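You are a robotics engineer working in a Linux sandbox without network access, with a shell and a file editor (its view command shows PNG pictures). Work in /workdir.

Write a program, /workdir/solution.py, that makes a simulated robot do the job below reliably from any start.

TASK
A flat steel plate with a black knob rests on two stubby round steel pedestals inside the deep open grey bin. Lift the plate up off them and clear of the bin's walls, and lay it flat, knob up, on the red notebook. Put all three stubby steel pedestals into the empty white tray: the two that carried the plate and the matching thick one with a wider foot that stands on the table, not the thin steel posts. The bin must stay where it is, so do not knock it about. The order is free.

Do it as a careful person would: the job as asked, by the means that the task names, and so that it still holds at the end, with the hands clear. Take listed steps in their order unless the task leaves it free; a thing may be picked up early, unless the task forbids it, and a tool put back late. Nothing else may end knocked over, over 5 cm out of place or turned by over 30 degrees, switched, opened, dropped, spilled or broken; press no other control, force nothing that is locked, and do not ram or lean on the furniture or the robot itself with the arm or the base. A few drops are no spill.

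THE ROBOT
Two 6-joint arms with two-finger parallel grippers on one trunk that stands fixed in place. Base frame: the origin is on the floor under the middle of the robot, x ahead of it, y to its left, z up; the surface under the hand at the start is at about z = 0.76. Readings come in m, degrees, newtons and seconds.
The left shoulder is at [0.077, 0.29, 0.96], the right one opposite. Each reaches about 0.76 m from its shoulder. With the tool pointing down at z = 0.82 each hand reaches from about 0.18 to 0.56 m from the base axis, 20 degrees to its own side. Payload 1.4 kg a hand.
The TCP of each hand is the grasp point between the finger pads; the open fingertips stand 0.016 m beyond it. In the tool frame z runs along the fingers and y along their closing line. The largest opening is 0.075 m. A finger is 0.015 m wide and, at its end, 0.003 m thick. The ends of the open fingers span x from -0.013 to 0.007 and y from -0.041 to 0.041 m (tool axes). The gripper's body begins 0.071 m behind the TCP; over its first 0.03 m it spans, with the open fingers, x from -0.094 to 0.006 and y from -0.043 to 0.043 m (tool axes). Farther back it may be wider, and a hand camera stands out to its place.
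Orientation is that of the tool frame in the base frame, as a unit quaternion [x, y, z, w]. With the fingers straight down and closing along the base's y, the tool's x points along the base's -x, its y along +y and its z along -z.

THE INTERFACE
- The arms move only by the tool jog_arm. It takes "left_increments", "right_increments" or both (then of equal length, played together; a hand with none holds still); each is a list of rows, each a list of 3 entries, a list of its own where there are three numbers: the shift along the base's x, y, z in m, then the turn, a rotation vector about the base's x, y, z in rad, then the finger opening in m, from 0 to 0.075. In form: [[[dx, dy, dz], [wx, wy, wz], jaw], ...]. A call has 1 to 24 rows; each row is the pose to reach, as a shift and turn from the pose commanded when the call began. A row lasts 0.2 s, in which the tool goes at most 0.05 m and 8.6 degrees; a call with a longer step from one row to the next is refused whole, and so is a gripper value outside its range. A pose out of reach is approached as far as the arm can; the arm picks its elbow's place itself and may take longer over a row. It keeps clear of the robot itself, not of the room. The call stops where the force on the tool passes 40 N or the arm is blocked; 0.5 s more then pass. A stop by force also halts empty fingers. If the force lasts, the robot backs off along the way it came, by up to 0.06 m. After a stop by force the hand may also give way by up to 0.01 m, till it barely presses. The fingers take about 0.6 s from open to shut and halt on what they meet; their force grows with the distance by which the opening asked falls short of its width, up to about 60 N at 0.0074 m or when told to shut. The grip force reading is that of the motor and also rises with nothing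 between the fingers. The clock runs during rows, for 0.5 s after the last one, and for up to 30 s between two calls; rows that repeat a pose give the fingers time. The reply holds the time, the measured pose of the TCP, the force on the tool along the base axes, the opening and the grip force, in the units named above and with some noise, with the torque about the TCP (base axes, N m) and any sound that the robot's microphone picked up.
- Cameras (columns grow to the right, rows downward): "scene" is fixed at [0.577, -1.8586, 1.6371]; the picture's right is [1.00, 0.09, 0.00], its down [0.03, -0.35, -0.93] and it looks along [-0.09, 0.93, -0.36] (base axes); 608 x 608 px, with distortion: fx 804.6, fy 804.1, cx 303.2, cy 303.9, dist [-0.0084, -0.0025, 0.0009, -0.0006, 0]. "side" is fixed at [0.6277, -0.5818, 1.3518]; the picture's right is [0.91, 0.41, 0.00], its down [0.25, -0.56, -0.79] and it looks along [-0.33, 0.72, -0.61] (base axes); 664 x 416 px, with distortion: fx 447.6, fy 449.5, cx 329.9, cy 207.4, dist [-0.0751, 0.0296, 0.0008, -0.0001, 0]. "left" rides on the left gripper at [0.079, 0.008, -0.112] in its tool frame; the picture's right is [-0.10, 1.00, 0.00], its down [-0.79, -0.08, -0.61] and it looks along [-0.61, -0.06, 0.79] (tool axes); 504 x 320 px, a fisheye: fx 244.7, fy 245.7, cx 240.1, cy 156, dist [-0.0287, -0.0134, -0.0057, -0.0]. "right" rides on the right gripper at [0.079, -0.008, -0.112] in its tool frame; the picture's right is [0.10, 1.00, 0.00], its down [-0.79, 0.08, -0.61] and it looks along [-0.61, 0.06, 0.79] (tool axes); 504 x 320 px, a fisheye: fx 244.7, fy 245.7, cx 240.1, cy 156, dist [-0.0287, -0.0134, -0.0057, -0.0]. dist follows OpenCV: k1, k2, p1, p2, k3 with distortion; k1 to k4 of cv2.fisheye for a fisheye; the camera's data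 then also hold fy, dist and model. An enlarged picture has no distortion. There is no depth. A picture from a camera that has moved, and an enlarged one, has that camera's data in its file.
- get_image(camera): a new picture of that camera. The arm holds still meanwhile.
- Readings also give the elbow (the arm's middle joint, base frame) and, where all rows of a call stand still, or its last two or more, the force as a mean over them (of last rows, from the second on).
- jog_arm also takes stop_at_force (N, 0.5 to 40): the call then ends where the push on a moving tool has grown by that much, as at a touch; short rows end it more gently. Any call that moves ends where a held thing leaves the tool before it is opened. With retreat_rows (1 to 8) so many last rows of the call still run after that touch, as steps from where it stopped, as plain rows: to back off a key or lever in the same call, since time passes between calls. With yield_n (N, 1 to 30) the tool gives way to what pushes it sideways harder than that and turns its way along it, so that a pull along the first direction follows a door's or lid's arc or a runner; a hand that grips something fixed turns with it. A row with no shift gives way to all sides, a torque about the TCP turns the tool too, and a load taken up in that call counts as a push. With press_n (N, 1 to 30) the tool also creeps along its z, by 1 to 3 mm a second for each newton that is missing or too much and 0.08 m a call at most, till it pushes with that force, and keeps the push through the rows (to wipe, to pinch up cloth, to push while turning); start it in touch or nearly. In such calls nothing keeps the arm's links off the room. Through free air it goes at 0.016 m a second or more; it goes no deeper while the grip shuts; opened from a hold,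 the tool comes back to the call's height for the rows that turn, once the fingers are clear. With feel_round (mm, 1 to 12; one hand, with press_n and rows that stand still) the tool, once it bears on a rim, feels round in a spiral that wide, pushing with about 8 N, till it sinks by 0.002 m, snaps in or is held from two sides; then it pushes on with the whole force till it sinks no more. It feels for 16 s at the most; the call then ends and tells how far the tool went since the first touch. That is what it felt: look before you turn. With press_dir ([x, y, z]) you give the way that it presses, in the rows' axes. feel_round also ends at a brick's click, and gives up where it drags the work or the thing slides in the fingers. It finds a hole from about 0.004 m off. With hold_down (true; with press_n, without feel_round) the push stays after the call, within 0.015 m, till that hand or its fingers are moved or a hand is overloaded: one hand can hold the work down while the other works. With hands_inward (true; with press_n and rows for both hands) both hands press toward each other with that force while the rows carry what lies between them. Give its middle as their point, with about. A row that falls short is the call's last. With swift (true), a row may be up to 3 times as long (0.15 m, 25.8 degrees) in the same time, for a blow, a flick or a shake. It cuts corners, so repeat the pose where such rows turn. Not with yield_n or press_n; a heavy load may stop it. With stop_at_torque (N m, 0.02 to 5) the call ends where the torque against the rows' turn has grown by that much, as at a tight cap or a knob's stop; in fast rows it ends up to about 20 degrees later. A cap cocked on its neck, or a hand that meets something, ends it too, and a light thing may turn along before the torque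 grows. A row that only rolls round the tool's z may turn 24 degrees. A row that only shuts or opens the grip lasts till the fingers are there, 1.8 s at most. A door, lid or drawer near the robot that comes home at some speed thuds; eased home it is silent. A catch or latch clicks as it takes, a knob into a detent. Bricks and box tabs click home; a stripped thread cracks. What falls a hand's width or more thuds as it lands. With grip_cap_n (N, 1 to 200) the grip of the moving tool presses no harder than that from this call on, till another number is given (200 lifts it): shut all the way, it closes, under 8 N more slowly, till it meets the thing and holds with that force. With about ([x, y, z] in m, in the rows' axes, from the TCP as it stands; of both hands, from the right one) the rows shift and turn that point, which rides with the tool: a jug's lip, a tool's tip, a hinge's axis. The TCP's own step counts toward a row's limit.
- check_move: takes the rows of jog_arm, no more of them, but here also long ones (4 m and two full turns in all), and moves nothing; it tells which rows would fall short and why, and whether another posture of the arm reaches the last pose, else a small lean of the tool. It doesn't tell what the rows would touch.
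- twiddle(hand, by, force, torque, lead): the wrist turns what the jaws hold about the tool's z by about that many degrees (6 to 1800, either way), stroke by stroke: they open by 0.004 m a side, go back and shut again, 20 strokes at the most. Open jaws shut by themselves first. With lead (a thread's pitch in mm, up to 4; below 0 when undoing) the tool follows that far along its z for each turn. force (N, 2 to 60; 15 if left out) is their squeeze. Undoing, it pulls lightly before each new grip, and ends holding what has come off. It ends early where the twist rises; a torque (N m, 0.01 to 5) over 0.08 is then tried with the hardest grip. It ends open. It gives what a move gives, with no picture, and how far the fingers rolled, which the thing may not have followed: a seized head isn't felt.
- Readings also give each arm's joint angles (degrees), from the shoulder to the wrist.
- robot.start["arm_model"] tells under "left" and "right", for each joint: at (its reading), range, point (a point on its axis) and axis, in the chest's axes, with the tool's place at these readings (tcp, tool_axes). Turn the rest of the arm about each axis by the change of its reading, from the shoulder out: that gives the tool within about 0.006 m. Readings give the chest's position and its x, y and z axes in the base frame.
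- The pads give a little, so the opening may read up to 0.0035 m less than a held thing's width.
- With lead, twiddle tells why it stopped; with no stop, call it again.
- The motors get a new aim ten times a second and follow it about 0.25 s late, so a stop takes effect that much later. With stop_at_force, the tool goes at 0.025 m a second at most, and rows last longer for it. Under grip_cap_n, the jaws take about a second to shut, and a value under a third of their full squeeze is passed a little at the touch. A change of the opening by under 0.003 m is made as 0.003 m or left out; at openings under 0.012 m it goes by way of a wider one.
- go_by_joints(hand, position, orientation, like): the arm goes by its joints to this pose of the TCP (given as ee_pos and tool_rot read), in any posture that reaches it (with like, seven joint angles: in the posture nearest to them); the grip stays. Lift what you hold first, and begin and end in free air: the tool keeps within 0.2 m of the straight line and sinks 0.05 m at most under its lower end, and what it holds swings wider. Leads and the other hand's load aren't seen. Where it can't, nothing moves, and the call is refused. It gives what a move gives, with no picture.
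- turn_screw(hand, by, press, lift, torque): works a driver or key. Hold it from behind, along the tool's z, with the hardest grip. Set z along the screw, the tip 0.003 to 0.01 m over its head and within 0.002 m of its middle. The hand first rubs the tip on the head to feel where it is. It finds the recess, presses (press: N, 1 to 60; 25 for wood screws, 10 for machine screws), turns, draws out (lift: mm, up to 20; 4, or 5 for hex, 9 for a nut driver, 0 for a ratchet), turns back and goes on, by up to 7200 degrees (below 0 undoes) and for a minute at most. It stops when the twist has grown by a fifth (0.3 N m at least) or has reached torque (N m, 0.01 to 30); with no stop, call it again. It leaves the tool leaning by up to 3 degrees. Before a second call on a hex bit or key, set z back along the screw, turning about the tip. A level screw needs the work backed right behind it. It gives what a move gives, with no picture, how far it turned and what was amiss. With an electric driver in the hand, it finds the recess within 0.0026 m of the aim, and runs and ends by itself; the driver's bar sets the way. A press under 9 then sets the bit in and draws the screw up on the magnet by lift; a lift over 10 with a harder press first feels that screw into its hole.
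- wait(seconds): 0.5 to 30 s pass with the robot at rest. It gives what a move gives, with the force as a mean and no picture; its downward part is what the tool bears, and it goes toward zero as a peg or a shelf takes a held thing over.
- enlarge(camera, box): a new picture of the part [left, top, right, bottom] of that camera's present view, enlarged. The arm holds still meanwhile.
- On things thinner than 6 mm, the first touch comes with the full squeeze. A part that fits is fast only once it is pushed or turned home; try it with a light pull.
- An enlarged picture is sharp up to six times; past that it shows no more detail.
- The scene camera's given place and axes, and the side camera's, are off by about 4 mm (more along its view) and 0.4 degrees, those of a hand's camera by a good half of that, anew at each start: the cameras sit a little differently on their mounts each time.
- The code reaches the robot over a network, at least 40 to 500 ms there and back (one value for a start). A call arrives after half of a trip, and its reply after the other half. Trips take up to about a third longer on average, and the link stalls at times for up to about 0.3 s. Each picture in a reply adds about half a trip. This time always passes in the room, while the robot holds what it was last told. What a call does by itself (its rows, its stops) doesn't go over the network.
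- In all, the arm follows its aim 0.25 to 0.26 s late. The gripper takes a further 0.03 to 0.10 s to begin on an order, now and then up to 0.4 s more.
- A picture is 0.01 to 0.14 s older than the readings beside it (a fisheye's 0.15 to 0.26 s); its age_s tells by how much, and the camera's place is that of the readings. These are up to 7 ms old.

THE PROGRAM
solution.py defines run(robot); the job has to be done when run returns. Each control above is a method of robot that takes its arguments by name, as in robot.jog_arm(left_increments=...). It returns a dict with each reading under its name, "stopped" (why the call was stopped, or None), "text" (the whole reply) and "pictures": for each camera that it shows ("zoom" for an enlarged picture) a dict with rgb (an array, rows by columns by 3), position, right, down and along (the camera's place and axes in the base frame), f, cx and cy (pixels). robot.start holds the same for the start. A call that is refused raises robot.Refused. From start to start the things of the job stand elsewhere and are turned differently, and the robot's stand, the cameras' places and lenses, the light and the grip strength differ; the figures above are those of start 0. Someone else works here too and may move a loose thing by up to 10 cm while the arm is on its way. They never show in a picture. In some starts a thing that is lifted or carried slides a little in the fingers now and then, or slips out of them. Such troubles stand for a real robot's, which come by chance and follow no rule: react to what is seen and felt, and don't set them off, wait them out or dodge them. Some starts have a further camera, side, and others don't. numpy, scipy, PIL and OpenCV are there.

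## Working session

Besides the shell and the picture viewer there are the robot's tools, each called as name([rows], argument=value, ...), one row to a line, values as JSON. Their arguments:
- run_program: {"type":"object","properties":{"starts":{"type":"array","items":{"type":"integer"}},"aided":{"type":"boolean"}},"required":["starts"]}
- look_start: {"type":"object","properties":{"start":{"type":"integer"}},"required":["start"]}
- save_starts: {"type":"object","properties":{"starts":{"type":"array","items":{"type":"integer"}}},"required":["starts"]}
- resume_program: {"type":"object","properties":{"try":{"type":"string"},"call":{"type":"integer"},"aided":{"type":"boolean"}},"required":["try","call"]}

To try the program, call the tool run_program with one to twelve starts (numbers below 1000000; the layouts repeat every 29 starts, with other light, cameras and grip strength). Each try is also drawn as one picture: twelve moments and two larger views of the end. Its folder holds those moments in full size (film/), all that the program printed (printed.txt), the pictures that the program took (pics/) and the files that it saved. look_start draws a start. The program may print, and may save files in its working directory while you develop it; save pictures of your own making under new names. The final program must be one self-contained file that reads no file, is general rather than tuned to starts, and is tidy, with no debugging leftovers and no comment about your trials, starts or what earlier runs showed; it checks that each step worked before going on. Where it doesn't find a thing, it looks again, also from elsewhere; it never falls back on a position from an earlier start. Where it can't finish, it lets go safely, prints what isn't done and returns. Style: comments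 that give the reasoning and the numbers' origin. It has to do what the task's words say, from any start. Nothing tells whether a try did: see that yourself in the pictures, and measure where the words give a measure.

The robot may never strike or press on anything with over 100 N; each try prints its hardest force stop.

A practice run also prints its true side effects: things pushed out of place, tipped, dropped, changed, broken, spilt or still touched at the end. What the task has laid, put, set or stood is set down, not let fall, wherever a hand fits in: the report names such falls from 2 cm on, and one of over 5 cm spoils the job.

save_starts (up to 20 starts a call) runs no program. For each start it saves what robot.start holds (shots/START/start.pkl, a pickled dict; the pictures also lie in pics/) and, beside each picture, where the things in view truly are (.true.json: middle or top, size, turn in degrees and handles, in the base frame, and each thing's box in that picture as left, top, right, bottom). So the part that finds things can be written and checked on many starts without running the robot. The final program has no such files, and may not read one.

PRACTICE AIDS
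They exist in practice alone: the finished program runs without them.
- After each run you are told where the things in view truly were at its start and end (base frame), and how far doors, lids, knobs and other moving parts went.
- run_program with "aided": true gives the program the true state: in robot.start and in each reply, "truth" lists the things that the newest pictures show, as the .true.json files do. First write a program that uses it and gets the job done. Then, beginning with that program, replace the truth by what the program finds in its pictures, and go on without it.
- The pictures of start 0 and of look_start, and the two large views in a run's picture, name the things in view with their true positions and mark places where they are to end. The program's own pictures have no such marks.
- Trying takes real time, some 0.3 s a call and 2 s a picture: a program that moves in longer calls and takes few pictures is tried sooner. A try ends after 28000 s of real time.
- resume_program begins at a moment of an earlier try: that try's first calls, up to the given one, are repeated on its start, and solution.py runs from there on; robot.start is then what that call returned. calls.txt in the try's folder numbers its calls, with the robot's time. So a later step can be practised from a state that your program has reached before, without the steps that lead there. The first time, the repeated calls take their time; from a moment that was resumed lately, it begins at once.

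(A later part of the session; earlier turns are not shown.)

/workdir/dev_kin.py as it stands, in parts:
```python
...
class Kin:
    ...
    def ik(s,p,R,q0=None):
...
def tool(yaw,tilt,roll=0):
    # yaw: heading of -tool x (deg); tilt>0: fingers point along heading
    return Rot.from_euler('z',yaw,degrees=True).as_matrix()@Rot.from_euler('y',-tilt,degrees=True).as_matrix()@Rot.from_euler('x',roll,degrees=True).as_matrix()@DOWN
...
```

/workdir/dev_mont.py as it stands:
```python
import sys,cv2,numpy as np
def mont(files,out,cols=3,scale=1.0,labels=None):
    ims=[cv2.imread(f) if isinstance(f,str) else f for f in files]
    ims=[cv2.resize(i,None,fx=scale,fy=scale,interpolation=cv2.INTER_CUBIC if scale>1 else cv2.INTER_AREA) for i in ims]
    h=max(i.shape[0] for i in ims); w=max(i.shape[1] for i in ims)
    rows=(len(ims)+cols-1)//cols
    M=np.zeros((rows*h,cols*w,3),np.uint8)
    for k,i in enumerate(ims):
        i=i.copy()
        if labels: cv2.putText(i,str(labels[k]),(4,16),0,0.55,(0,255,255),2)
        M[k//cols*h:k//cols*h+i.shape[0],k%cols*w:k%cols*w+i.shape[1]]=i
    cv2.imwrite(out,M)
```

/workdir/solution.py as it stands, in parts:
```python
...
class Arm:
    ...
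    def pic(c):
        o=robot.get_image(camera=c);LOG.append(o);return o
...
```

View /workdir/v/a.png

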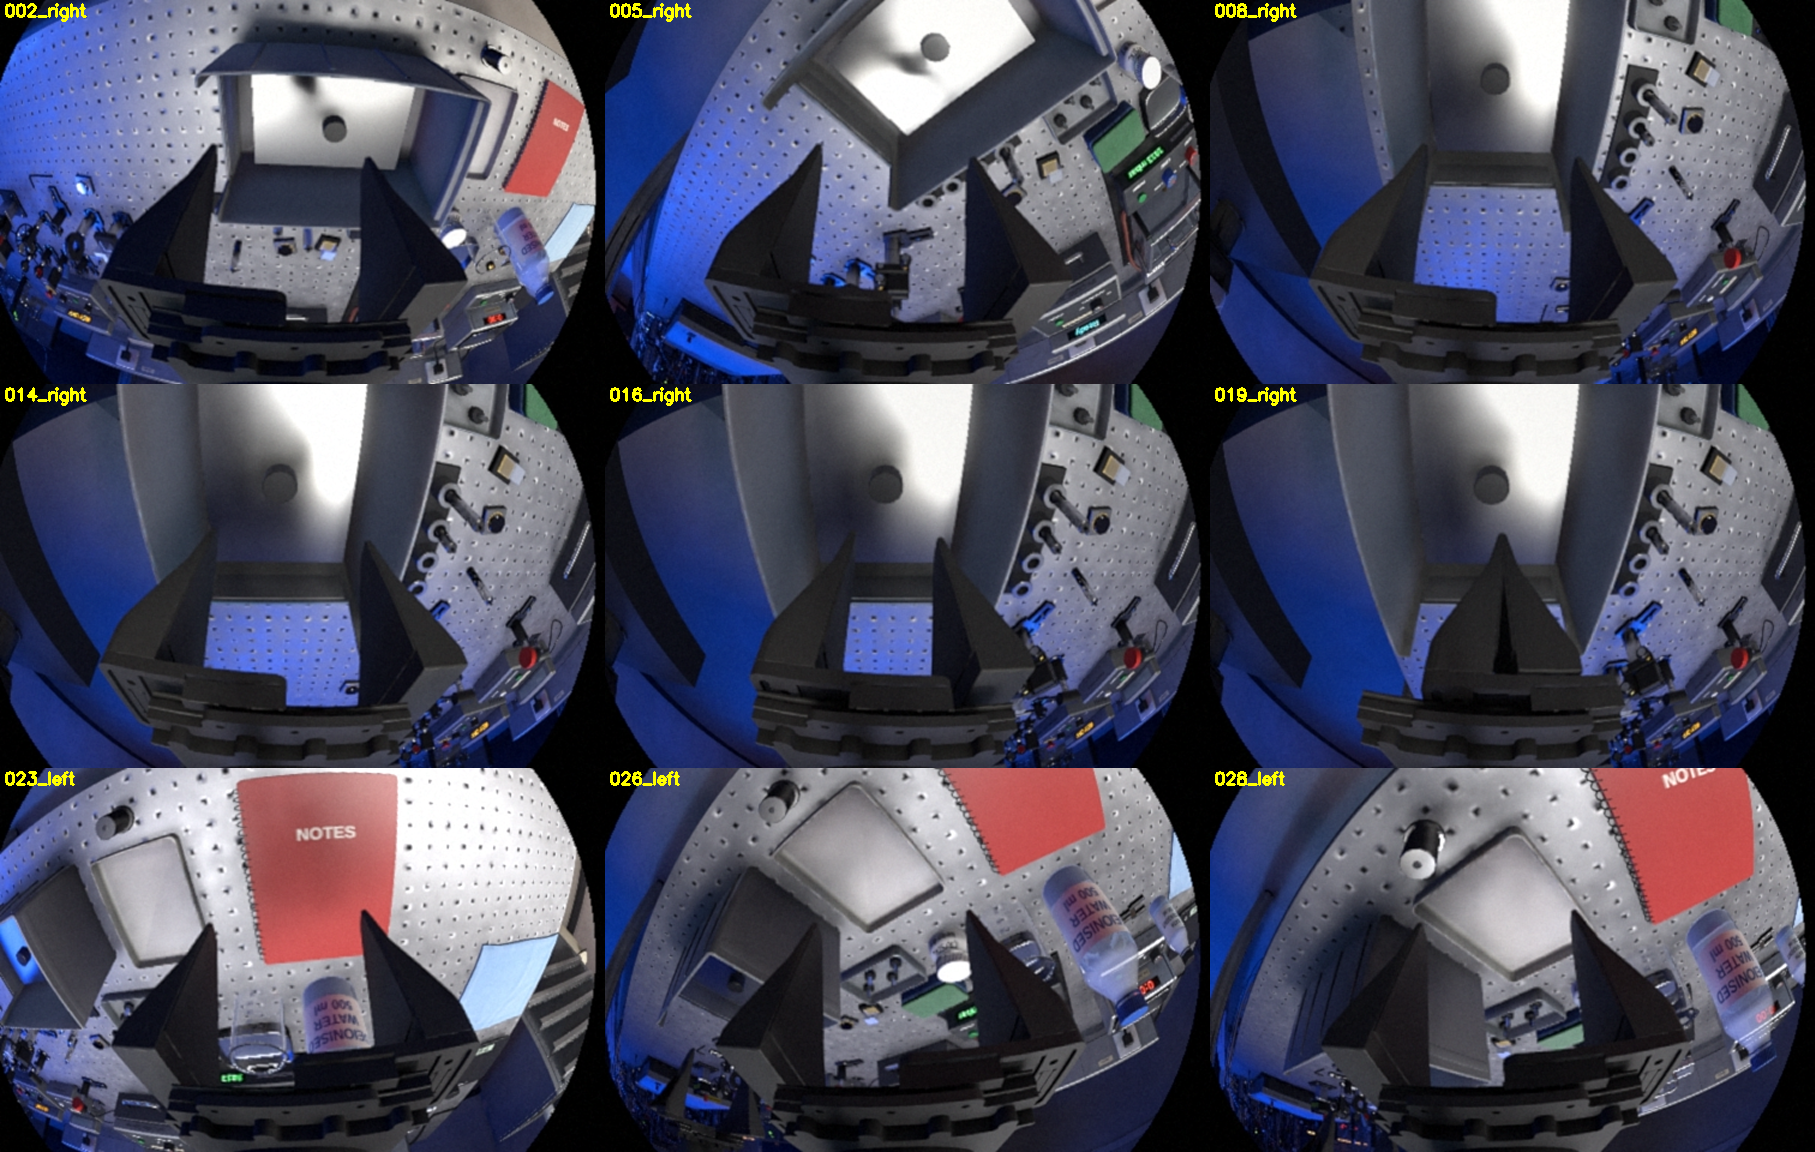

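View /workdir/v/b.png

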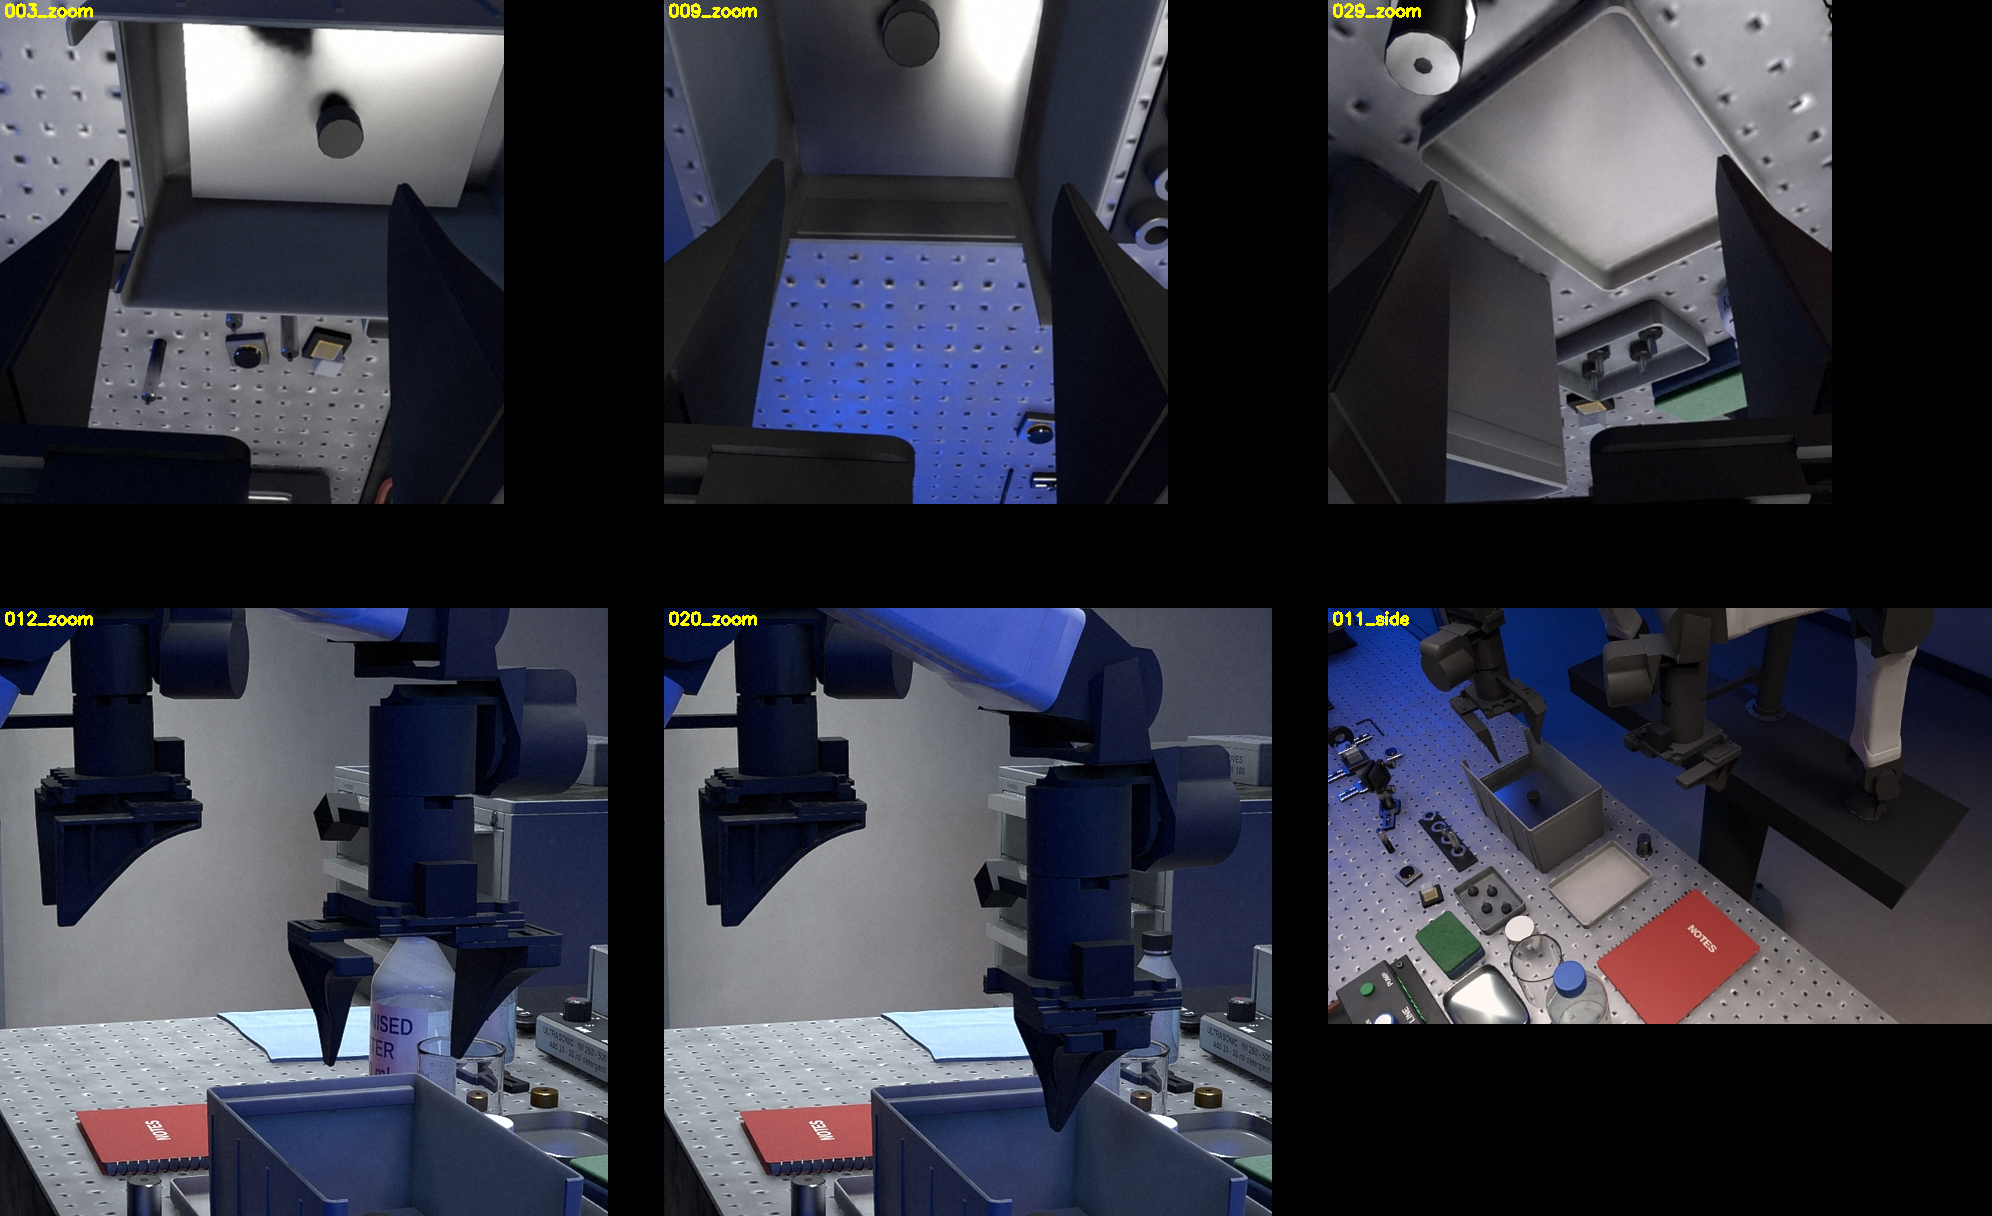

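```bash
cd /workdir && cat > dev_cam.py <<'EOF'
import numpy as np, cv2, pickle, json
from scipy.spatial.transform import Rotation as Rot
from scipy.optimize import least_squares
TZ=0.76
class View:
    def __init__(s,pic):
        s.rgb=pic['rgb']; s.c=np.array(pic['position'],float)
        s.R=Rot.from_matrix(np.array([pic['right'],pic['down'],pic['along']]).T).as_matrix()
        s.fx=pic['f'];s.fy=pic.get('fy',pic['f']);s.cx=pic['cx'];s.cy=pic['cy']
        s.model=pic.get('model','none');s.dist=np.array(pic.get('dist',[0]*5),float)
    def project(s,P):
        Q=(np.asarray(P)-s.c)@s.R
        x,y,z=Q[...,0],Q[...,1],Q[...,2];k=s.dist
        if s.model=='fisheye':
            r=np.hypot(x,y)+1e-12;t=np.arctan2(r,z);t2=t*t
            g=t*(1+t2*(k[0]+t2*(k[1]+t2*(k[2]+t2*k[3]))))/r
            u,v=x*g,y*g;ok=t<1.15
        else:
            ok=z>0.01;z=np.maximum(z,0.01);a,b=x/z,y/z;r2=a*a+b*b;ok&=r2<1.5
            g=1+r2*(k[0]+r2*(k[1]+r2*k[4]))
            u=a*g+2*k[2]*a*b+k[3]*(r2+2*a*a);v=b*g+k[2]*(r2+2*b*b)+2*k[3]*a*b
        uv=np.stack([u*s.fx+s.cx,v*s.fy+s.cy],-1)
        uv[~ok]=-1000
        return uv
    def rays(s,uv):
        uv=np.asarray(uv,float).reshape(-1,1,2);K=np.array([[s.fx,0,s.cx],[0,s.fy,s.cy],[0,0,1]])
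        n=(cv2.fisheye.undistortPoints(uv,K,s.dist[:4]) if s.model=='fisheye' else cv2.undistortPoints(uv,K,s.dist))[:,0]
        d=np.c_[n,np.ones(len(n))];return d/np.linalg.norm(d,axis=1)[:,None]
    def hit(s,uv,z):
        d=s.rays(uv)@s.R.T
        return s.c+d*((z-s.c[2])/d[:,2])[:,None]
    def top(s,x0,y0,nx,ny,res,z=TZ,img=None):
        X,Y=np.meshgrid(x0+res*np.arange(nx),y0+res*np.arange(ny),indexing='ij')
        uv=s.project(np.stack([X,Y,np.full_like(X,z)],-1)).astype(np.float32)
        return cv2.remap(s.rgb if img is None else img,uv[...,0],uv[...,1],cv2.INTER_CUBIC),uv
def holes(v,res=0.0012,span=0.36):
    n=int(2*span/res);x0,y0=v.c[0]-span+0.4*span*v.R[0,2],v.c[1]-span+0.4*span*v.R[1,2]
    g=np.log(v.rgb.astype(np.float32).mean(2)+12)
    T,uv=v.top(x0,y0,n,n,res,img=g)
    h,w=g.shape
    ok=(uv[...,0]>1)&(uv[...,0]<w-2)&(uv[...,1]>1)&(uv[...,1]<h-2)
    # pixels per mm in worst direction
    a=np.gradient(uv,axis=0);b=np.gradient(uv,axis=1)
    det=np.abs(a[...,0]*b[...,1]-a[...,1]*b[...,0]);fro=np.sqrt((a*a).sum(-1)+(b*b).sum(-1))
    ok&=det/(fro+1e-9)/res*0.025>4.5
    S=cv2.GaussianBlur(T,(0,0),0.0014/res)
    r=0.0075/res
    ring=np.stack([cv2.warpAffine(S,np.float32([[1,0,r*np.cos(t)],[0,1,r*np.sin(t)]]),(n,n),borderMode=cv2.BORDER_REPLICATE) for t in np.arange(12)*np.pi/6])
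    D=ring.min(0)-S
    pk=(D==cv2.dilate(D,np.ones((11,11))))&(D>0.035)&(cv2.erode(ok.astype(np.uint8),np.ones((13,13)))>0)&(ring.mean(0)>np.log(50))
    i,j=np.nonzero(pk)
    di=0.5*(S[i-1,j]-S[i+1,j])/np.maximum(S[i-1,j]-2*S[i,j]+S[i+1,j],1e-4);dj=0.5*(S[i,j-1]-S[i,j+1])/np.maximum(S[i,j-1]-2*S[i,j]+S[i,j+1],1e-4)
    P=np.c_[x0+res*(i+np.clip(di,-1.5,1.5)),y0+res*(j+np.clip(dj,-1.5,1.5)),np.full(len(i),TZ)]
    return P
def lock(v,pitch=0.025,span=8):
    P=holes(v)
    if len(P)<12: return None
    d=P-v.c;d/=np.linalg.norm(d,axis=1)[:,None];h=v.c[2]-TZ
    best=[];k=2*np.pi/pitch
    yaws=np.radians(np.arange(-span,span+.1,1.3));hs=h*np.exp(np.arange(-0.12,0.121,0.02))
    for a in np.radians(np.arange(-span,span+.1,1.6)):
        for b in np.radians(np.arange(-span,span+.1,1.6)):
            e=d@Rot.from_rotvec([a,b,0]).as_matrix().T
            xy=(e[:,0]+1j*e[:,1])/-e[:,2];xy-=xy.mean()
            Z=(np.exp(1j*yaws)[:,None,None]*hs[None,:,None]*xy*k).astype(np.complex64)
            sc=np.hypot(np.cos(Z.real).sum(-1),np.sin(Z.real).sum(-1))+np.hypot(np.cos(Z.imag).sum(-1),np.sin(Z.imag).sum(-1))
            i,j=np.unravel_index(sc.argmax(),sc.shape);best.append((sc[i,j],a,b,yaws[i],hs[j]))
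    _,a,b,yw,hh=max(best)
    w=(Rot.from_rotvec([0,0,yw])*Rot.from_rotvec([a,b,0])).as_rotvec()
    def pts(x):
        e=d@Rot.from_rotvec(x[:3]).as_matrix().T
        return e[:,:2]/-e[:,2:]*x[3]+x[4:]
    x=np.r_[w,hh,v.c[:2]]
    x[4:]-=np.angle(np.exp(1j*k*pts(x)).sum(0))/k
    for thr in (0.006,0.004,0.003):
        p=pts(x);N=np.round(p/pitch)*pitch;m=np.linalg.norm(p-N,axis=1)<thr
        if m.sum()<8: return None
        x=least_squares(lambda x:(pts(x)-N)[m].ravel(),x,loss='soft_l1',f_scale=0.001,x_scale=[1,1,1,.3,.3,.3]).x
    p=pts(x);rms=np.sqrt(((p-N)[m]**2).mean())
    return dict(w=x[:3],c=np.r_[x[4:],TZ+x[3]],n=int(m.sum()),tot=len(P),rms=rms,P=P,m=m)
EOF
cat > dev_t1.py <<'EOF'
from dev_cam import *
from dev_mont import mont
import time
np.set_printoptions(precision=1,suppress=True,linewidth=150)
LOG=pickle.load(open('runs/003_start1/log.pkl','rb'))
last=None;ims=[]
for o in LOG:
    if 'left_ee_pos' in o: last=o
    for c,p in o.get('pictures',{}).items():
        if c in('left','right','side','scene'):
            v=View(p);t=time.time();L=lock(v)
            if L is None: print(c,'none');continue
            tcp=np.array(last[c+'_ee_pos']) if c in('left','right') else v.c
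            tt=L['c']+Rot.from_rotvec(L['w']).apply(tcp-v.c)
            print(c,'n',L['n'],L['tot'],'rms %.2f'%(L['rms']*1e3),'rot',np.degrees(L['w']),'dcam',(L['c']-v.c)*1e3,'dtcp',(tt-tcp)*1e3,'%.2fs'%(time.time()-t))
            im=cv2.cvtColor(v.rgb,cv2.COLOR_RGB2BGR)
            for u,m in zip(v.project(L['P']),L['m']): cv2.circle(im,tuple(np.round(u).astype(int)),4,(0,255,0) if m else (0,0,255),1)
            if c in('left','right'): ims.append(im)
mont(ims,'v/a.png',3,1.1)
EOF
python3 dev_t1.py
```

```text
right n 205 280 rms 0.72 rot [-1.8 -1.4 -3.9] dcam [10.5 -3.3 -3.7] dtcp [ 13.4 -12.4  -1.8] 0.16s
right n 177 266 rms 0.76 rot [-2.  -1.1 -3.9] dcam [-8.3 -6.  -5.6] dtcp [-10.  -14.   -2.5] 0.12s
right n 162 238 rms 0.79 rot [-2.2 -1.1 -4.2] dcam [-5.8 11.3 -6.4] dtcp [-9.8  6.8 -3.2] 0.10s
scene none
side n 94 140 rms 0.53 rot [ 0.3 -0.2  0.1] dcam [-10.9 -12.1   0.6] dtcp [-10.9 -12.1   0.6] 0.09s
right n 132 196 rms 0.74 rot [-1.9 -1.1 -4.2] dcam [-6.  10.4 -5.3] dtcp [-9.9  6.1 -2.4] 0.10s
right n 109 176 rms 0.76 rot [-2.  -1.1 -4.3] dcam [-5.4 11.2 -5.6] dtcp [-9.5  6.7 -2.5] 0.09s
right n 94 171 rms 0.89 rot [-2.  -0.9 -4.1] dcam [-6.  10.7 -3.7] dtcp [-10.3   6.5  -0.8] 0.10s
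left n 189 265 rms 0.65 rot [ 2.5 -0.4 -2.4] dcam [-10.4 -13.5  -1.8] dtcp [ -9.9 -11.9  -1.5] 0.11s
left n 149 252 rms 0.79 rot [ 2.7 -1.  -1.5] dcam [-8.1 11.7 -0.2] dtcp [-8.  13.7 -1.5] 0.11s
left n 125 177 rms 0.72 rot [ 2.7 -1.2 -1.6] dcam [-7.9 12.  -0.4] dtcp [-7.7 13.9 -1.4] 0.09s
```

View /workdir/v/a.png

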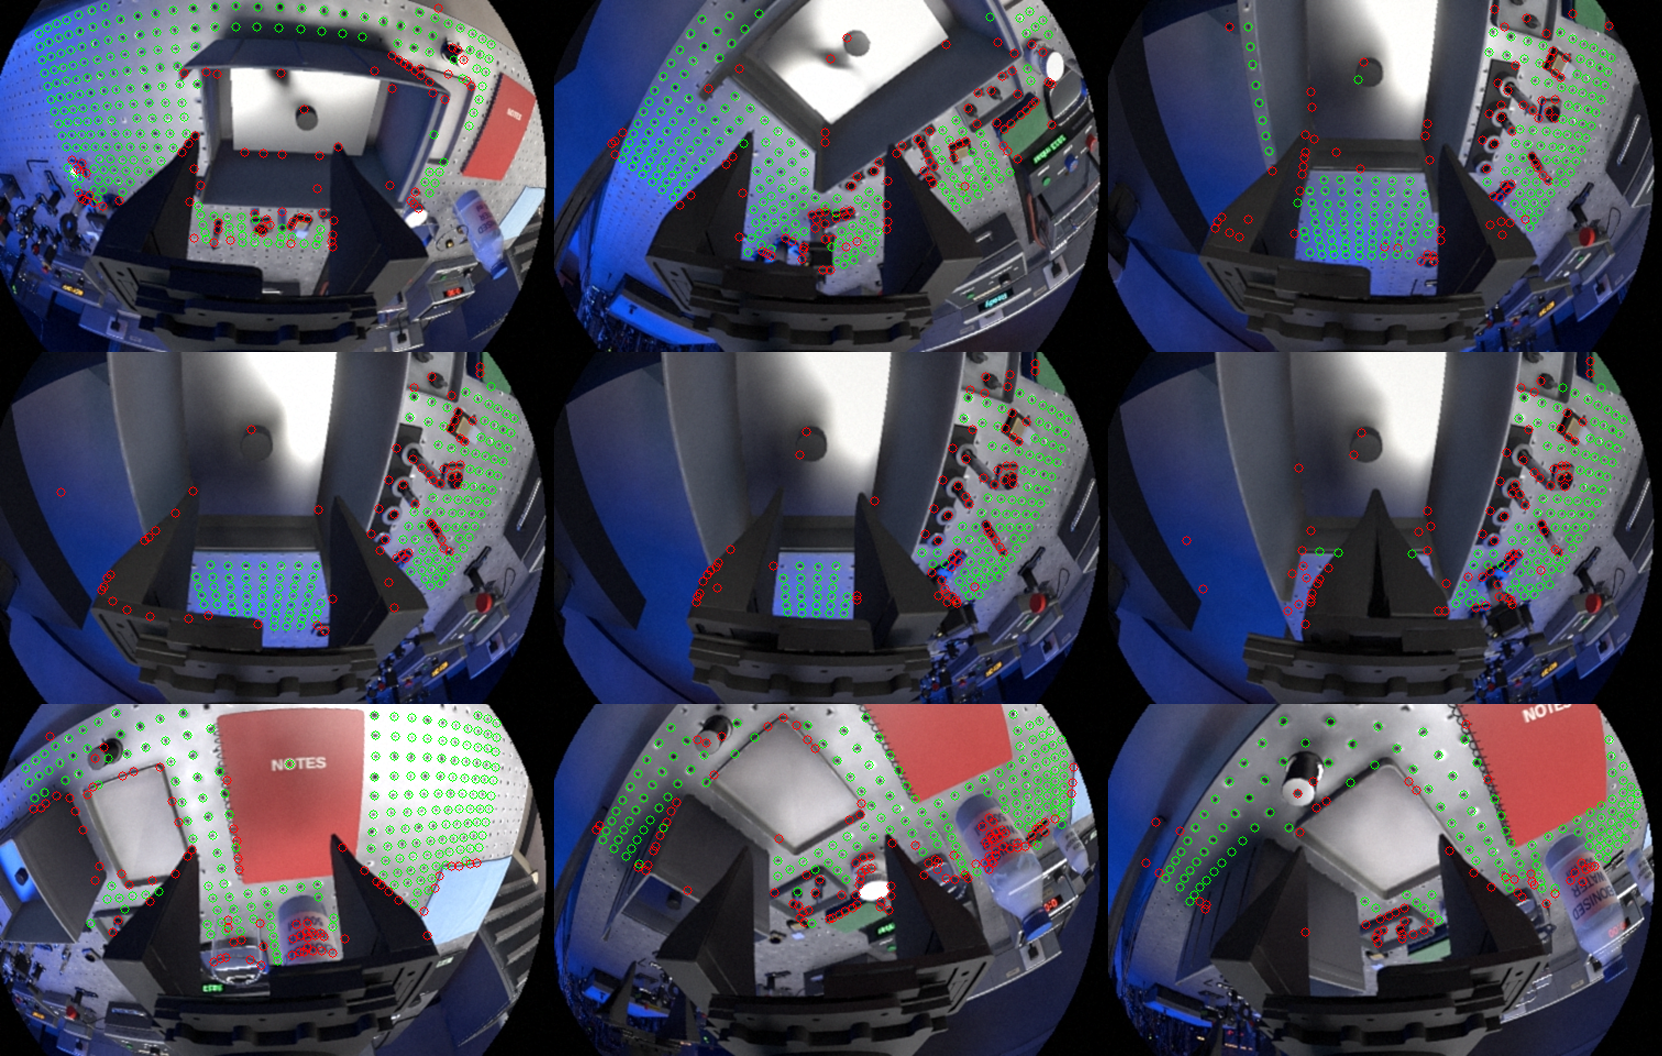

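```bash
cd /workdir && cat > dev_t2.py <<'EOF'
from dev_cam import *
np.set_printoptions(precision=1,suppress=True,linewidth=200,formatter={'float':lambda x:'%5.1f'%x})
wrap=lambda x:(x+0.0125)%0.025-0.0125
for s in range(40):
    st=pickle.load(open(f'shots/{s}/start.pkl','rb'));line='%2d '%s
    for c in ('left','right','side','scene'):
        if c not in st['pictures']: continue
        v=View(st['pictures'][c]);L=lock(v)
        if L is None or L['n']<25: line+=c[0]+' none | ';continue
        tcp=np.array(st[c+'_ee_pos']) if c in('left','right') else np.array([.45,0,.76])
        d=L['c']+Rot.from_rotvec(L['w']).apply(tcp-v.c)-tcp
        d[:2]=wrap(d[:2]+0.0125)
        line+='%3d/%3d %s%s | '%(L['n'],L['tot'],np.degrees(L['w']) if c in('left','right') else '',d*1e3)
    print(line)
EOF
python3 dev_t2.py
```

```text
 0 154/216 [  0.7  -1.2   5.3][  0.4   1.1  -2.4] | 158/222 [ -0.0  -0.6  -7.2][ -2.8   4.4   6.3] |  55/ 95 [  1.8   2.6  -0.3] | s none | 
 1 190/256 [  2.3  -1.1  -2.2][  4.2   3.1  -2.0] | 184/261 [ -1.9  -1.5  -4.2][  1.7  -1.8  -2.2] |  96/140 [  4.7   4.3  -3.0] | s none | 
 2 183/252 [  1.2  -1.3  -2.3][ -1.7   3.0   2.6] | 218/285 [  0.1   2.4   0.4][ -1.6   5.6   3.2] | s none | s none | 
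 3 128/207 [  1.9   3.4  -1.1][  2.6  10.6  -0.9] | 155/232 [  3.1   3.8   2.2][  3.6  -9.3   0.1] | 124/201 [ -2.9   2.1   6.4] |  28/ 42 [  3.5  -3.2  -2.4] | 
 4 150/228 [  2.4  -1.7  -0.2][  6.9   4.0  -1.8] | 160/227 [ -1.2   0.1   0.5][ -3.7  -2.6   5.1] | 107/203 [  3.5  -0.2   4.6] | s none | 
 5 108/139 [ -0.2   1.8   0.8][ -4.7   5.3   2.1] | 130/214 [ -0.5   1.0   4.2][ -0.6  -0.3  -0.3] |  98/153 [  4.0   4.5   0.7] | s none | 
 6 132/178 [  1.5   2.3  -0.3][ -0.1   8.3   2.5] | 152/225 [ -1.9   1.3   3.0][  2.7  -0.9   1.6] |  32/ 58 [ -6.0  -3.3  48.6] | s none | 
 7 135/192 [ -2.5  -2.9   1.2][ -3.2  -5.1  -1.3] | 137/151 [ -0.5   3.5  -3.4][  2.5  -4.4   0.4] | s none |  30/ 30 [ 12.3  -4.7  -8.1] | 
 8  99/132 [  0.2  -1.9  -0.3][  0.8  -0.1  -2.4] | 150/201 [  0.9  -2.2  -1.6][  2.4   1.6   0.4] | 101/159 [ -0.7  -2.6  -4.8] |  69/150 [  1.4   0.3  -1.3] | 
 9 158/220 [  2.0  -0.8  -4.5][  6.0   5.8  -1.8] | 171/231 [ -1.2   2.2  -2.6][  0.9  -2.1  -0.4] |  86/126 [ -1.2   3.7   1.8] | s none | 
10 163/233 [  2.6  -2.3  -1.2][ -1.2   3.6   3.1] | 148/174 [ -1.0   2.3   1.4][  0.9   4.2   4.4] |  28/ 30 [  0.5   3.5  -3.6] | s none | 
11 161/219 [ -0.4   0.8   0.8][ -2.9   5.3   0.6] | 176/201 [ -0.8  -3.0   1.2][ -0.3  -5.2  -2.2] | 150/192 [ -1.6  -0.3   2.1] | 260/457 [  1.3  10.6   0.8] | 
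12 101/131 [ -0.6   1.2  -0.9][  0.6   4.8  -2.2] | 149/216 [  0.9  -1.5  -0.2][  0.7  -1.8   3.5] |  63/ 98 [ -1.6   2.6   0.4] | s none | 
13 159/201 [  2.7   1.0   4.9][  0.9   7.6   3.9] | 178/205 [ -0.5  -0.3  -0.6][ -3.6  -0.2   0.6] |  83/106 [ -3.4   6.2   3.9] | 391/590 [ 10.7  -3.4  -1.4] | 
14 166/227 [ -1.7  -1.3   0.2][ -2.0  -0.9   0.7] | 234/282 [ -2.0  -3.4   0.7][ -3.3  -6.0   3.7] |  59/109 [  1.5  -1.3   3.0] | s none | 
15 165/212 [  1.5   1.9  -0.7][  0.2   8.4  -2.0] | 167/199 [  0.6  -1.6  -1.3][  1.5   4.0  -0.3] |  44/ 81 [ -0.7   6.5   2.4] | s none | 
16  74/122 [ -2.0   0.2  -0.3][  1.1  -0.8  -0.6] | 123/205 [  1.5   2.6  -4.8][  4.6 -12.1  -4.7] | 156/214 [ -0.9  -1.7  -3.6] | s none | 
17 122/185 [ -1.7  -0.2   2.6][ -3.1  -2.9  -5.3] | 120/191 [  0.7  -0.1  -3.2][  3.4   4.9  -2.5] |  35/ 80 [ -1.0   2.1  -1.3] |  26/ 38 [  5.8   5.8   0.4] | 
18 163/210 [ -2.2  -7.1  -0.4][ -1.3  -6.5   1.0] | 252/326 [ -0.0  -1.9  -3.2][ -0.9  -1.3   0.8] | s none | 192/278 [ -0.3   2.1   0.9] | 
19 151/199 [  0.2   1.3   3.1][ -0.1   2.5   2.2] | 128/147 [  3.5   0.2   0.9][  6.4  10.0  -1.3] | 146/218 [  2.7  -0.7  -5.1] | s none | 
20 156/216 [ -1.1  -5.0  -2.8][  0.7  12.2  -4.8] | 197/227 [  1.7   0.6  -0.8][ -2.7   4.6   0.7] | 212/298 [  2.3   2.2   2.8] | 344/518 [ 10.1   3.3  -1.9] | 
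21 115/154 [ -0.4  -1.8  -5.0][  0.4  -1.0   0.1] | 200/222 [ -1.1  -0.7   1.3][  0.2  -1.8  -1.4] |  49/ 76 [  7.4   1.0   2.5] | s none | 
22 122/185 [  0.5  -3.9   0.4][ -0.9  -3.7  -3.2] | 131/175 [ -0.4   1.1   7.7][ -1.7   5.4  -2.6] | s none | 195/303 [ -3.7   3.5   5.6] | 
23 163/210 [  3.5   0.7   2.2][  6.7   7.1  -3.6] | 205/251 [  0.8  -1.4  -0.3][  0.1  -0.4   0.5] |  72/100 [ -3.5   1.4   2.6] | s none | 
24 157/218 [ -0.5   0.9  -3.4][ -1.8   2.6   4.6] | 146/195 [ -2.3   2.7  -0.3][  3.6  -7.6  -2.6] | 108/162 [  0.7  -1.4   4.0] | s none | 
25 175/227 [  3.0   1.5  -0.3][  4.9   9.6  -2.5] | 181/252 [  0.1  -2.9  -1.1][ -0.7  -2.3  -1.1] |  40/ 66 [  3.3   2.0  -1.0] | 231/411 [  2.3   4.4   3.5] | 
26 126/181 [  0.4   1.7  -2.3][  4.7   7.2  -6.4] | 190/264 [  0.3   0.3   0.1][ -0.3   1.0   0.6] |  34/ 59 [ -2.0  -0.3   5.9] | s none | 
27 153/216 [ -1.2  -1.4  -0.4][ -4.3  -0.3   5.6] | 204/282 [  0.5   3.3  -1.1][  0.9   6.0  -2.3] |  45/ 85 [  5.2   0.5   1.4] |  28/ 43 [ -5.2  -3.4   5.2] | 
28 206/313 [ -0.0  -1.5  -0.1][ -2.0   1.9  -0.9] | 214/276 [  0.1   2.7   0.7][ -1.4   7.4   2.6] |  32/ 48 [  3.0  -0.6  -7.9] | s none | 
29 154/227 [  0.7  -1.3   5.3][ -3.1   0.6   2.6] | 147/191 [ -0.0  -0.7  -7.1][ -1.1   1.2   2.3] |  92/138 [  3.8   2.5  -1.6] | s none | 
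30 212/306 [  2.2  -1.5  -2.1][  1.9   3.8   0.6] | 215/291 [ -1.5   0.1  -3.9][ -1.7   0.9   3.6] | 101/176 [ -0.0   0.1   4.8] | 160/263 [  6.5   0.4   0.4] | 
31 205/299 [  1.1  -1.2  -2.5][ -2.1   0.3  -1.1] | 209/283 [  0.1   2.7   0.4][ -3.2   7.2   4.7] |  93/157 [  1.7   2.1  -2.0] | s none | 
32 137/274 [  1.8   3.3  -1.2][ -0.9  11.2   0.8] | 149/232 [ -2.3   4.4   1.9][  5.3  -6.5  -3.9] | 126/190 [  0.7  -1.5   0.8] | s none | 
33 168/237 [  2.6  -1.0  -0.4][  2.3   2.7  -3.1] | 185/270 [ -0.0   1.1   0.7][ -0.1   2.8  -1.0] |  47/ 71 [ -3.0   3.5   0.2] | 332/491 [  4.4   4.4   5.6] | 
34  84/109 [ -0.2   1.9   0.9][  1.2   6.7  -2.0] | 137/177 [  0.7   0.7   4.2][  2.5   6.4   2.4] | s none | s none | 
35 143/202 [  1.3   2.2  -0.3][  0.6   9.4   0.9] | 160/271 [ -2.1   1.1   2.9][  1.2  -4.0   0.6] |  75/126 [ -1.1   1.6   0.6] | s none | 
36 140/216 [ -2.6  -2.8   1.1][ -3.8  -6.5  -1.4] | 146/152 [  3.6   1.6  -3.7][  6.8   9.2  -0.9] |  37/ 75 [ -2.9  -2.0  -2.7] | s none | 
37 135/150 [  0.6  -1.8  -0.3][  3.0   0.8  -4.4] | 129/192 [  0.8  -1.0  -1.7][  2.5   1.5   2.4] | 105/132 [ -1.4   1.1  -2.3] | 236/350 [ -2.1  -7.0  -4.7] | 
38 153/197 [  2.0  -0.7  -4.3][  1.4   4.9  -0.1] | 153/225 [ -1.1   2.3  -2.6][  3.8   0.8  -1.4] | 129/177 [ -0.0   7.4  -6.4] | s none | 
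39 118/171 [  2.5  -2.8  -1.1][  5.1   1.4   0.1] | 170/274 [ -1.0   1.8   1.7][  0.1   3.2  -1.1] |  62/ 81 [ -4.3   1.7  -4.1] | s none | 
```

```bash
cd /workdir && python3 - <<'EOF'
import pickle
s=pickle.load(open('shots/1/start.pkl','rb'))
print({k:v for k,v in s['pictures']['scene'].items() if k!='rgb'})
EOF
cat > dev_head.py <<'EOF'
LOG=[]
class Arm:
    def __init__(s,robot,side):
        s.r=robot;s.side=side;s.K=Kin(robot.start,side)
        s.p=np.array(robot.start[side+'_ee_pos']);s.R=Rot.from_quat(robot.start[side+'_tool_rot']).as_matrix();s.jaw=0.075
    def go(s,p,R,jaw=None,**kw):
        if jaw is not None:s.jaw=jaw
        d=np.array(p)-s.p;w=Rot.from_matrix(R@s.R.T).as_rotvec()
        n=int(max(np.ceil(np.linalg.norm(d)/0.03),np.ceil(np.linalg.norm(w)/0.12),3))
        rows=[[(d*k/n).tolist(),(w*k/n).tolist(),s.jaw] for k in range(1,n+1)]
        rows+= [rows[-1]]*2
        o=s.r.jog_arm(**{s.side+'_increments':rows},**kw)
        s.p=np.array(p,float);s.R=R
        m=np.array(o[s.side+'_ee_pos']);MR=Rot.from_quat(o[s.side+'_tool_rot']).as_matrix()
        print(s.side,'cmd',s.p.round(3),'err',(m-s.p).round(4),np.degrees(Rot.from_matrix(MR@R.T).as_rotvec()).round(2),o['stopped'],o['time_s'],o[s.side+'_ft_force'],file=open('moves.txt','a'))
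        LOG.append(o)
        return o
    def pathok(s,p,R):
        w=Rot.from_matrix(R@s.R.T).as_rotvec();q=None
        for t in np.linspace(0,1,6):
            q,e=s.K.ik(s.p+t*(p-s.p),Rot.from_rotvec(w*t).as_matrix()@s.R,q)
            if e>1e-3 or q[2]<np.radians(25): return False
        return np.linalg.norm(w)<2.2
EOF
(sed '/^if __name__/,$d' dev_kin.py; cat dev_head.py; cat <<'EOF'
def run(robot):
    R=Arm(robot,'right');L=Arm(robot,'left')
    def pic(c):
        o=robot.get_image(camera=c);LOG.append(o);return o
    rng=np.random.default_rng(0)
    L.go([0.25,0.40,1.0],tool(0,0))
    sc=robot.start['pictures']['scene']
    P=np.array([0.44,-0.2,0.97]);d=P-sc['position'];az=np.degrees(np.arctan2(d[1],d[0]))
    def zoom():
        Q=P+[0,0,0.09]-sc['position'];u=sc['cx']+sc['f']*(Q@sc['right'])/(Q@sc['along']);v=sc['cy']+sc['f']*(Q@sc['down'])/(Q@sc['along'])
        LOG.append(robot.enlarge(camera='scene',box=[int(u-130),int(v-130),int(u+130),int(v+130)]))
        pic('right')
    if robot.start['right_ee_pos'][1]>-0.19:
        R.go(P,tool(az-90,0));zoom()
        R.go(P,tool(az,0));zoom()
        R.go(P,tool(az,0),jaw=0.04);zoom()
        R.go(P,tool(az,0),jaw=0.0);zoom()
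        R.go(P,tool(0,0),jaw=0.075)
    for A,lo,hi in ((R,[0.3,-0.3,0.94],[0.52,0.08,1.0]),(L,[0.3,-0.05,0.94],[0.5,0.32,1.0])):
        n=0
        while n<22:
            p=rng.uniform(lo,hi);Rr=tool(rng.uniform(-80,95) if A is R else rng.uniform(-90,60),rng.uniform(-5,35))
            if not A.pathok(p,Rr): continue
            A.go(p,Rr);pic(A.side);n+=1
        A.go(A.p,tool(0,20));A.go([0.27,-0.42 if A is R else 0.42,1.0],tool(0,0))
    pickle.dump(LOG,open('log.pkl','wb'))
EOF
) > solution.py
```

```text
{'position': array([ 0.0953, -1.02  ,  1.1624]), 'right': array([ 0.961 , -0.2766,  0.    ]), 'down': array([-0.0617, -0.2143, -0.9748]), 'along': array([ 0.2697,  0.9368, -0.223 ]), 'f': 804.6, 'cx': 303.2, 'cy': 303.9, 'fy': 804.1, 'dist': array([-0.0084, -0.0025,  0.0009, -0.0006,  0.    ]), 'model': 'radial', 'age_s': 0.06}
```

run_program(starts=[1,18])

```text
start 1: the program ran to its end; ended at 152 s after 106 calls; force stops 0; side effects: none; picture: runs/004_start1/film.png
truly, at the start (base frame, m): bath lid middle [0.45, -0.155, 0.816], turned -90.0 degrees; notebook middle [0.458, 0.238, 0.766], turned 87.0 degrees; drying tray top [0.46, 0.05, 0.761], turned 0.0 degrees; tall pedestal middle [0.353, 0.046, 0.779], turned 174.0 degrees; parts bin middle [0.45, -0.15, 0.822], turned 0.0 degrees; drying tray middle [0.46, 0.05, 0.769], turned 0.0 degrees; long optical post middle [0.61, -0.17, 0.803], turned -90.0 degrees; short optical post middle [0.61, -0.21, 0.791], turned -90.0 degrees; post rack middle [0.61, -0.23, 0.773], turned -90.0 degrees; thumbscrew middle [0.608, -0.063, 0.775], turned -90.0 degrees; lid middle [0.635, 0.235, 0.943], turned -90.0 degrees; upper mirror knob middle [0.617, -0.382, 0.862], turned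 to 0.0 degrees (shut 0.0, open 120.0); thumbscrew middle [0.632, -0.086, 0.775], turned -90.0 degrees; screw tray middle [0.62, -0.05, 0.771], turned -90.0 degrees; thumbscrew middle [0.608, -0.017, 0.775], turned -90.0 degrees; lid middle [0.62, 0.06, 0.81], turned -90.0 degrees
truly, at the end (base frame, m): bath lid middle [0.45, -0.155, 0.816], turned -90.0 degrees; notebook middle [0.458, 0.238, 0.766], turned 87.0 degrees; drying tray top [0.46, 0.05, 0.761], turned 0.0 degrees; tall pedestal middle [0.353, 0.046, 0.779], turned 174.0 degrees; upper mirror knob middle [0.617, -0.382, 0.862], turned to 0.0 degrees (shut 0.0, open 120.0); parts bin middle [0.45, -0.15, 0.822], turned 0.0 degrees; cured mirror middle [0.583, -0.55, 0.768], turned -98.0 degrees; lid middle [0.635, 0.235, 0.943], turned -90.0 degrees; lower mirror knob middle [0.641, -0.358, 0.828], turned to 0.0 degrees (shut 0.0, open 120.0); deionised water bottle middle [0.635, 0.235, 0.854], turned -90.0 degrees; waveplate lever middle [0.663, -0.579, 0.854], turned to -0.0 degrees (shut 0.0, open 46.0)
truly, parts that move: upper mirror knob turns from 0 (shut) to 120 (open) degrees: 0 at the start, 0 to 0 on the way, 0 at the end; lower mirror knob turns from 0 (shut) to 120 (open) degrees: 0 at the start, 0 to 0 on the way, 0 at the end; waveplate lever turns from 0 (shut) to 46 (open) degrees: -0 at the start, -0 to -0 on the way, -0 at the end

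start 18: the program ran to its end; ended at 150 s after 93 calls; force stops 0; side effects: none; picture: runs/004_start18/film.png
truly, at the start (base frame, m): bath lid middle [0.45, -0.105, 0.816], turned -90.0 degrees; notebook middle [0.395, 0.32, 0.766], turned -23.0 degrees; drying tray top [0.46, 0.1, 0.761], turned 0.0 degrees; tall pedestal middle [0.318, 0.116, 0.779], turned -90.0 degrees; drying tray middle [0.46, 0.1, 0.769], turned 0.0 degrees; lid middle [0.635, 0.285, 0.943], turned -90.0 degrees; deionised water bottle middle [0.635, 0.285, 0.854], turned -90.0 degrees; lid middle [0.62, 0.11, 0.81], turned -90.0 degrees; lab beaker middle [0.635, 0.19, 0.807], turned -90.0 degrees; crystal jar middle [0.62, 0.11, 0.786], turned -90.0 degrees; doubling crystal middle [0.62, 0.11, 0.769], turned -70.0 degrees; parts bin middle [0.45, -0.1, 0.822], turned 0.0 degrees; thumbscrew middle [0.608, 0.033, 0.775], turned -90.0 degrees; upper mirror knob middle [0.617, -0.332, 0.862], turned to 0.0 degrees (shut 0.0, open 120.0); cured mirror middle [0.583, -0.5, 0.768], turned -98.0 degrees; thumbscrew middle [0.608, -0.013, 0.775], turned -90.0 degrees
truly, at the end (base frame, m): bath lid middle [0.45, -0.105, 0.816], turned -90.0 degrees; notebook middle [0.395, 0.32, 0.766], turned -23.0 degrees; drying tray top [0.46, 0.1, 0.761], turned 0.0 degrees; tall pedestal middle [0.318, 0.116, 0.779], turned -90.0 degrees; upper mirror knob middle [0.617, -0.332, 0.862], turned to 0.0 degrees (shut 0.0, open 120.0); cured mirror middle [0.583, -0.5, 0.768], turned -98.0 degrees; lid middle [0.635, 0.285, 0.943], turned -90.0 degrees; parts bin middle [0.45, -0.1, 0.822], turned 0.0 degrees; lower mirror knob middle [0.641, -0.308, 0.828], turned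 to 0.0 degrees (shut 0.0, open 120.0); deionised water bottle middle [0.635, 0.285, 0.854], turned -90.0 degrees; drying tray middle [0.46, 0.1, 0.769], turned 0.0 degrees
truly, parts that move: upper mirror knob turns from 0 (shut) to 120 (open) degrees: 0 at the start, 0 to 0 on the way, 0 at the end; waveplate lever turns from 0 (shut) to 46 (open) degrees: -0 at the start, -0 to -0 on the way, -0 at the end; lower mirror knob turns from 0 (shut) to 120 (open) degrees: 0 at the start, 0 to 0 on the way, 0 at the end
```

```bash
cd /workdir && cat > dev_t3.py <<'EOF'
from dev_cam import *
from dev_mont import mont
LOG=pickle.load(open('runs/004_start1/log.pkl','rb'))
last=None;ims=[]
for k,o in enumerate(LOG):
    if 'left_ee_pos' in o: last=o
    if 'zoom' in o.get('pictures',{}):
        z=View(o['pictures']['zoom']);v=View(LOG[k+1]['pictures']['right']);L=lock(v)
        tcp=np.array(last['right_ee_pos']);Rt=Rot.from_quat(last['right_tool_rot']).as_matrix()
        E=Rot.from_rotvec(L['w']).as_matrix();Rt=E@Rt
        # rectify onto the tool plane facing the camera
        a=0 if abs(Rt[:,0]@z.R[:,0])>0.7 else 1
        U,W=np.meshgrid(np.arange(-0.13,0.13,0.0004),np.arange(-0.26,0.03,0.0004))
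        P=tcp+U[...,None]*Rt[:,a]+W[...,None]*Rt[:,2]+(0 if a==0 else -0.04*Rt[:,0])
        uv=z.project(P).astype(np.float32)
        im=cv2.remap(z.rgb,uv[...,0],uv[...,1],cv2.INTER_CUBIC)[...,::-1]
        im=(255*(im/255.)**0.55).astype(np.uint8).copy()
        for u in np.arange(-120,121,20):
            x=int((u+130)/0.4);cv2.line(im,(x,0),(x,im.shape[0]),(0,200,0) if u else (0,0,255),1);cv2.putText(im,str(u),(x-12,12),0,0.4,(0,255,255),1)
        for w in np.arange(-240,21,20):
            y=int((w+260)/0.4);cv2.line(im,(0,y),(im.shape[1],y),(0,200,0) if w else (0,0,255),1);cv2.putText(im,str(w),(0,y-2),0,0.4,(0,255,255),1)
        ims.append(im)
mont(ims[:3],'v/a.png',3,1.0)
EOF
python3 dev_t3.py
```

```text
(no output)
```

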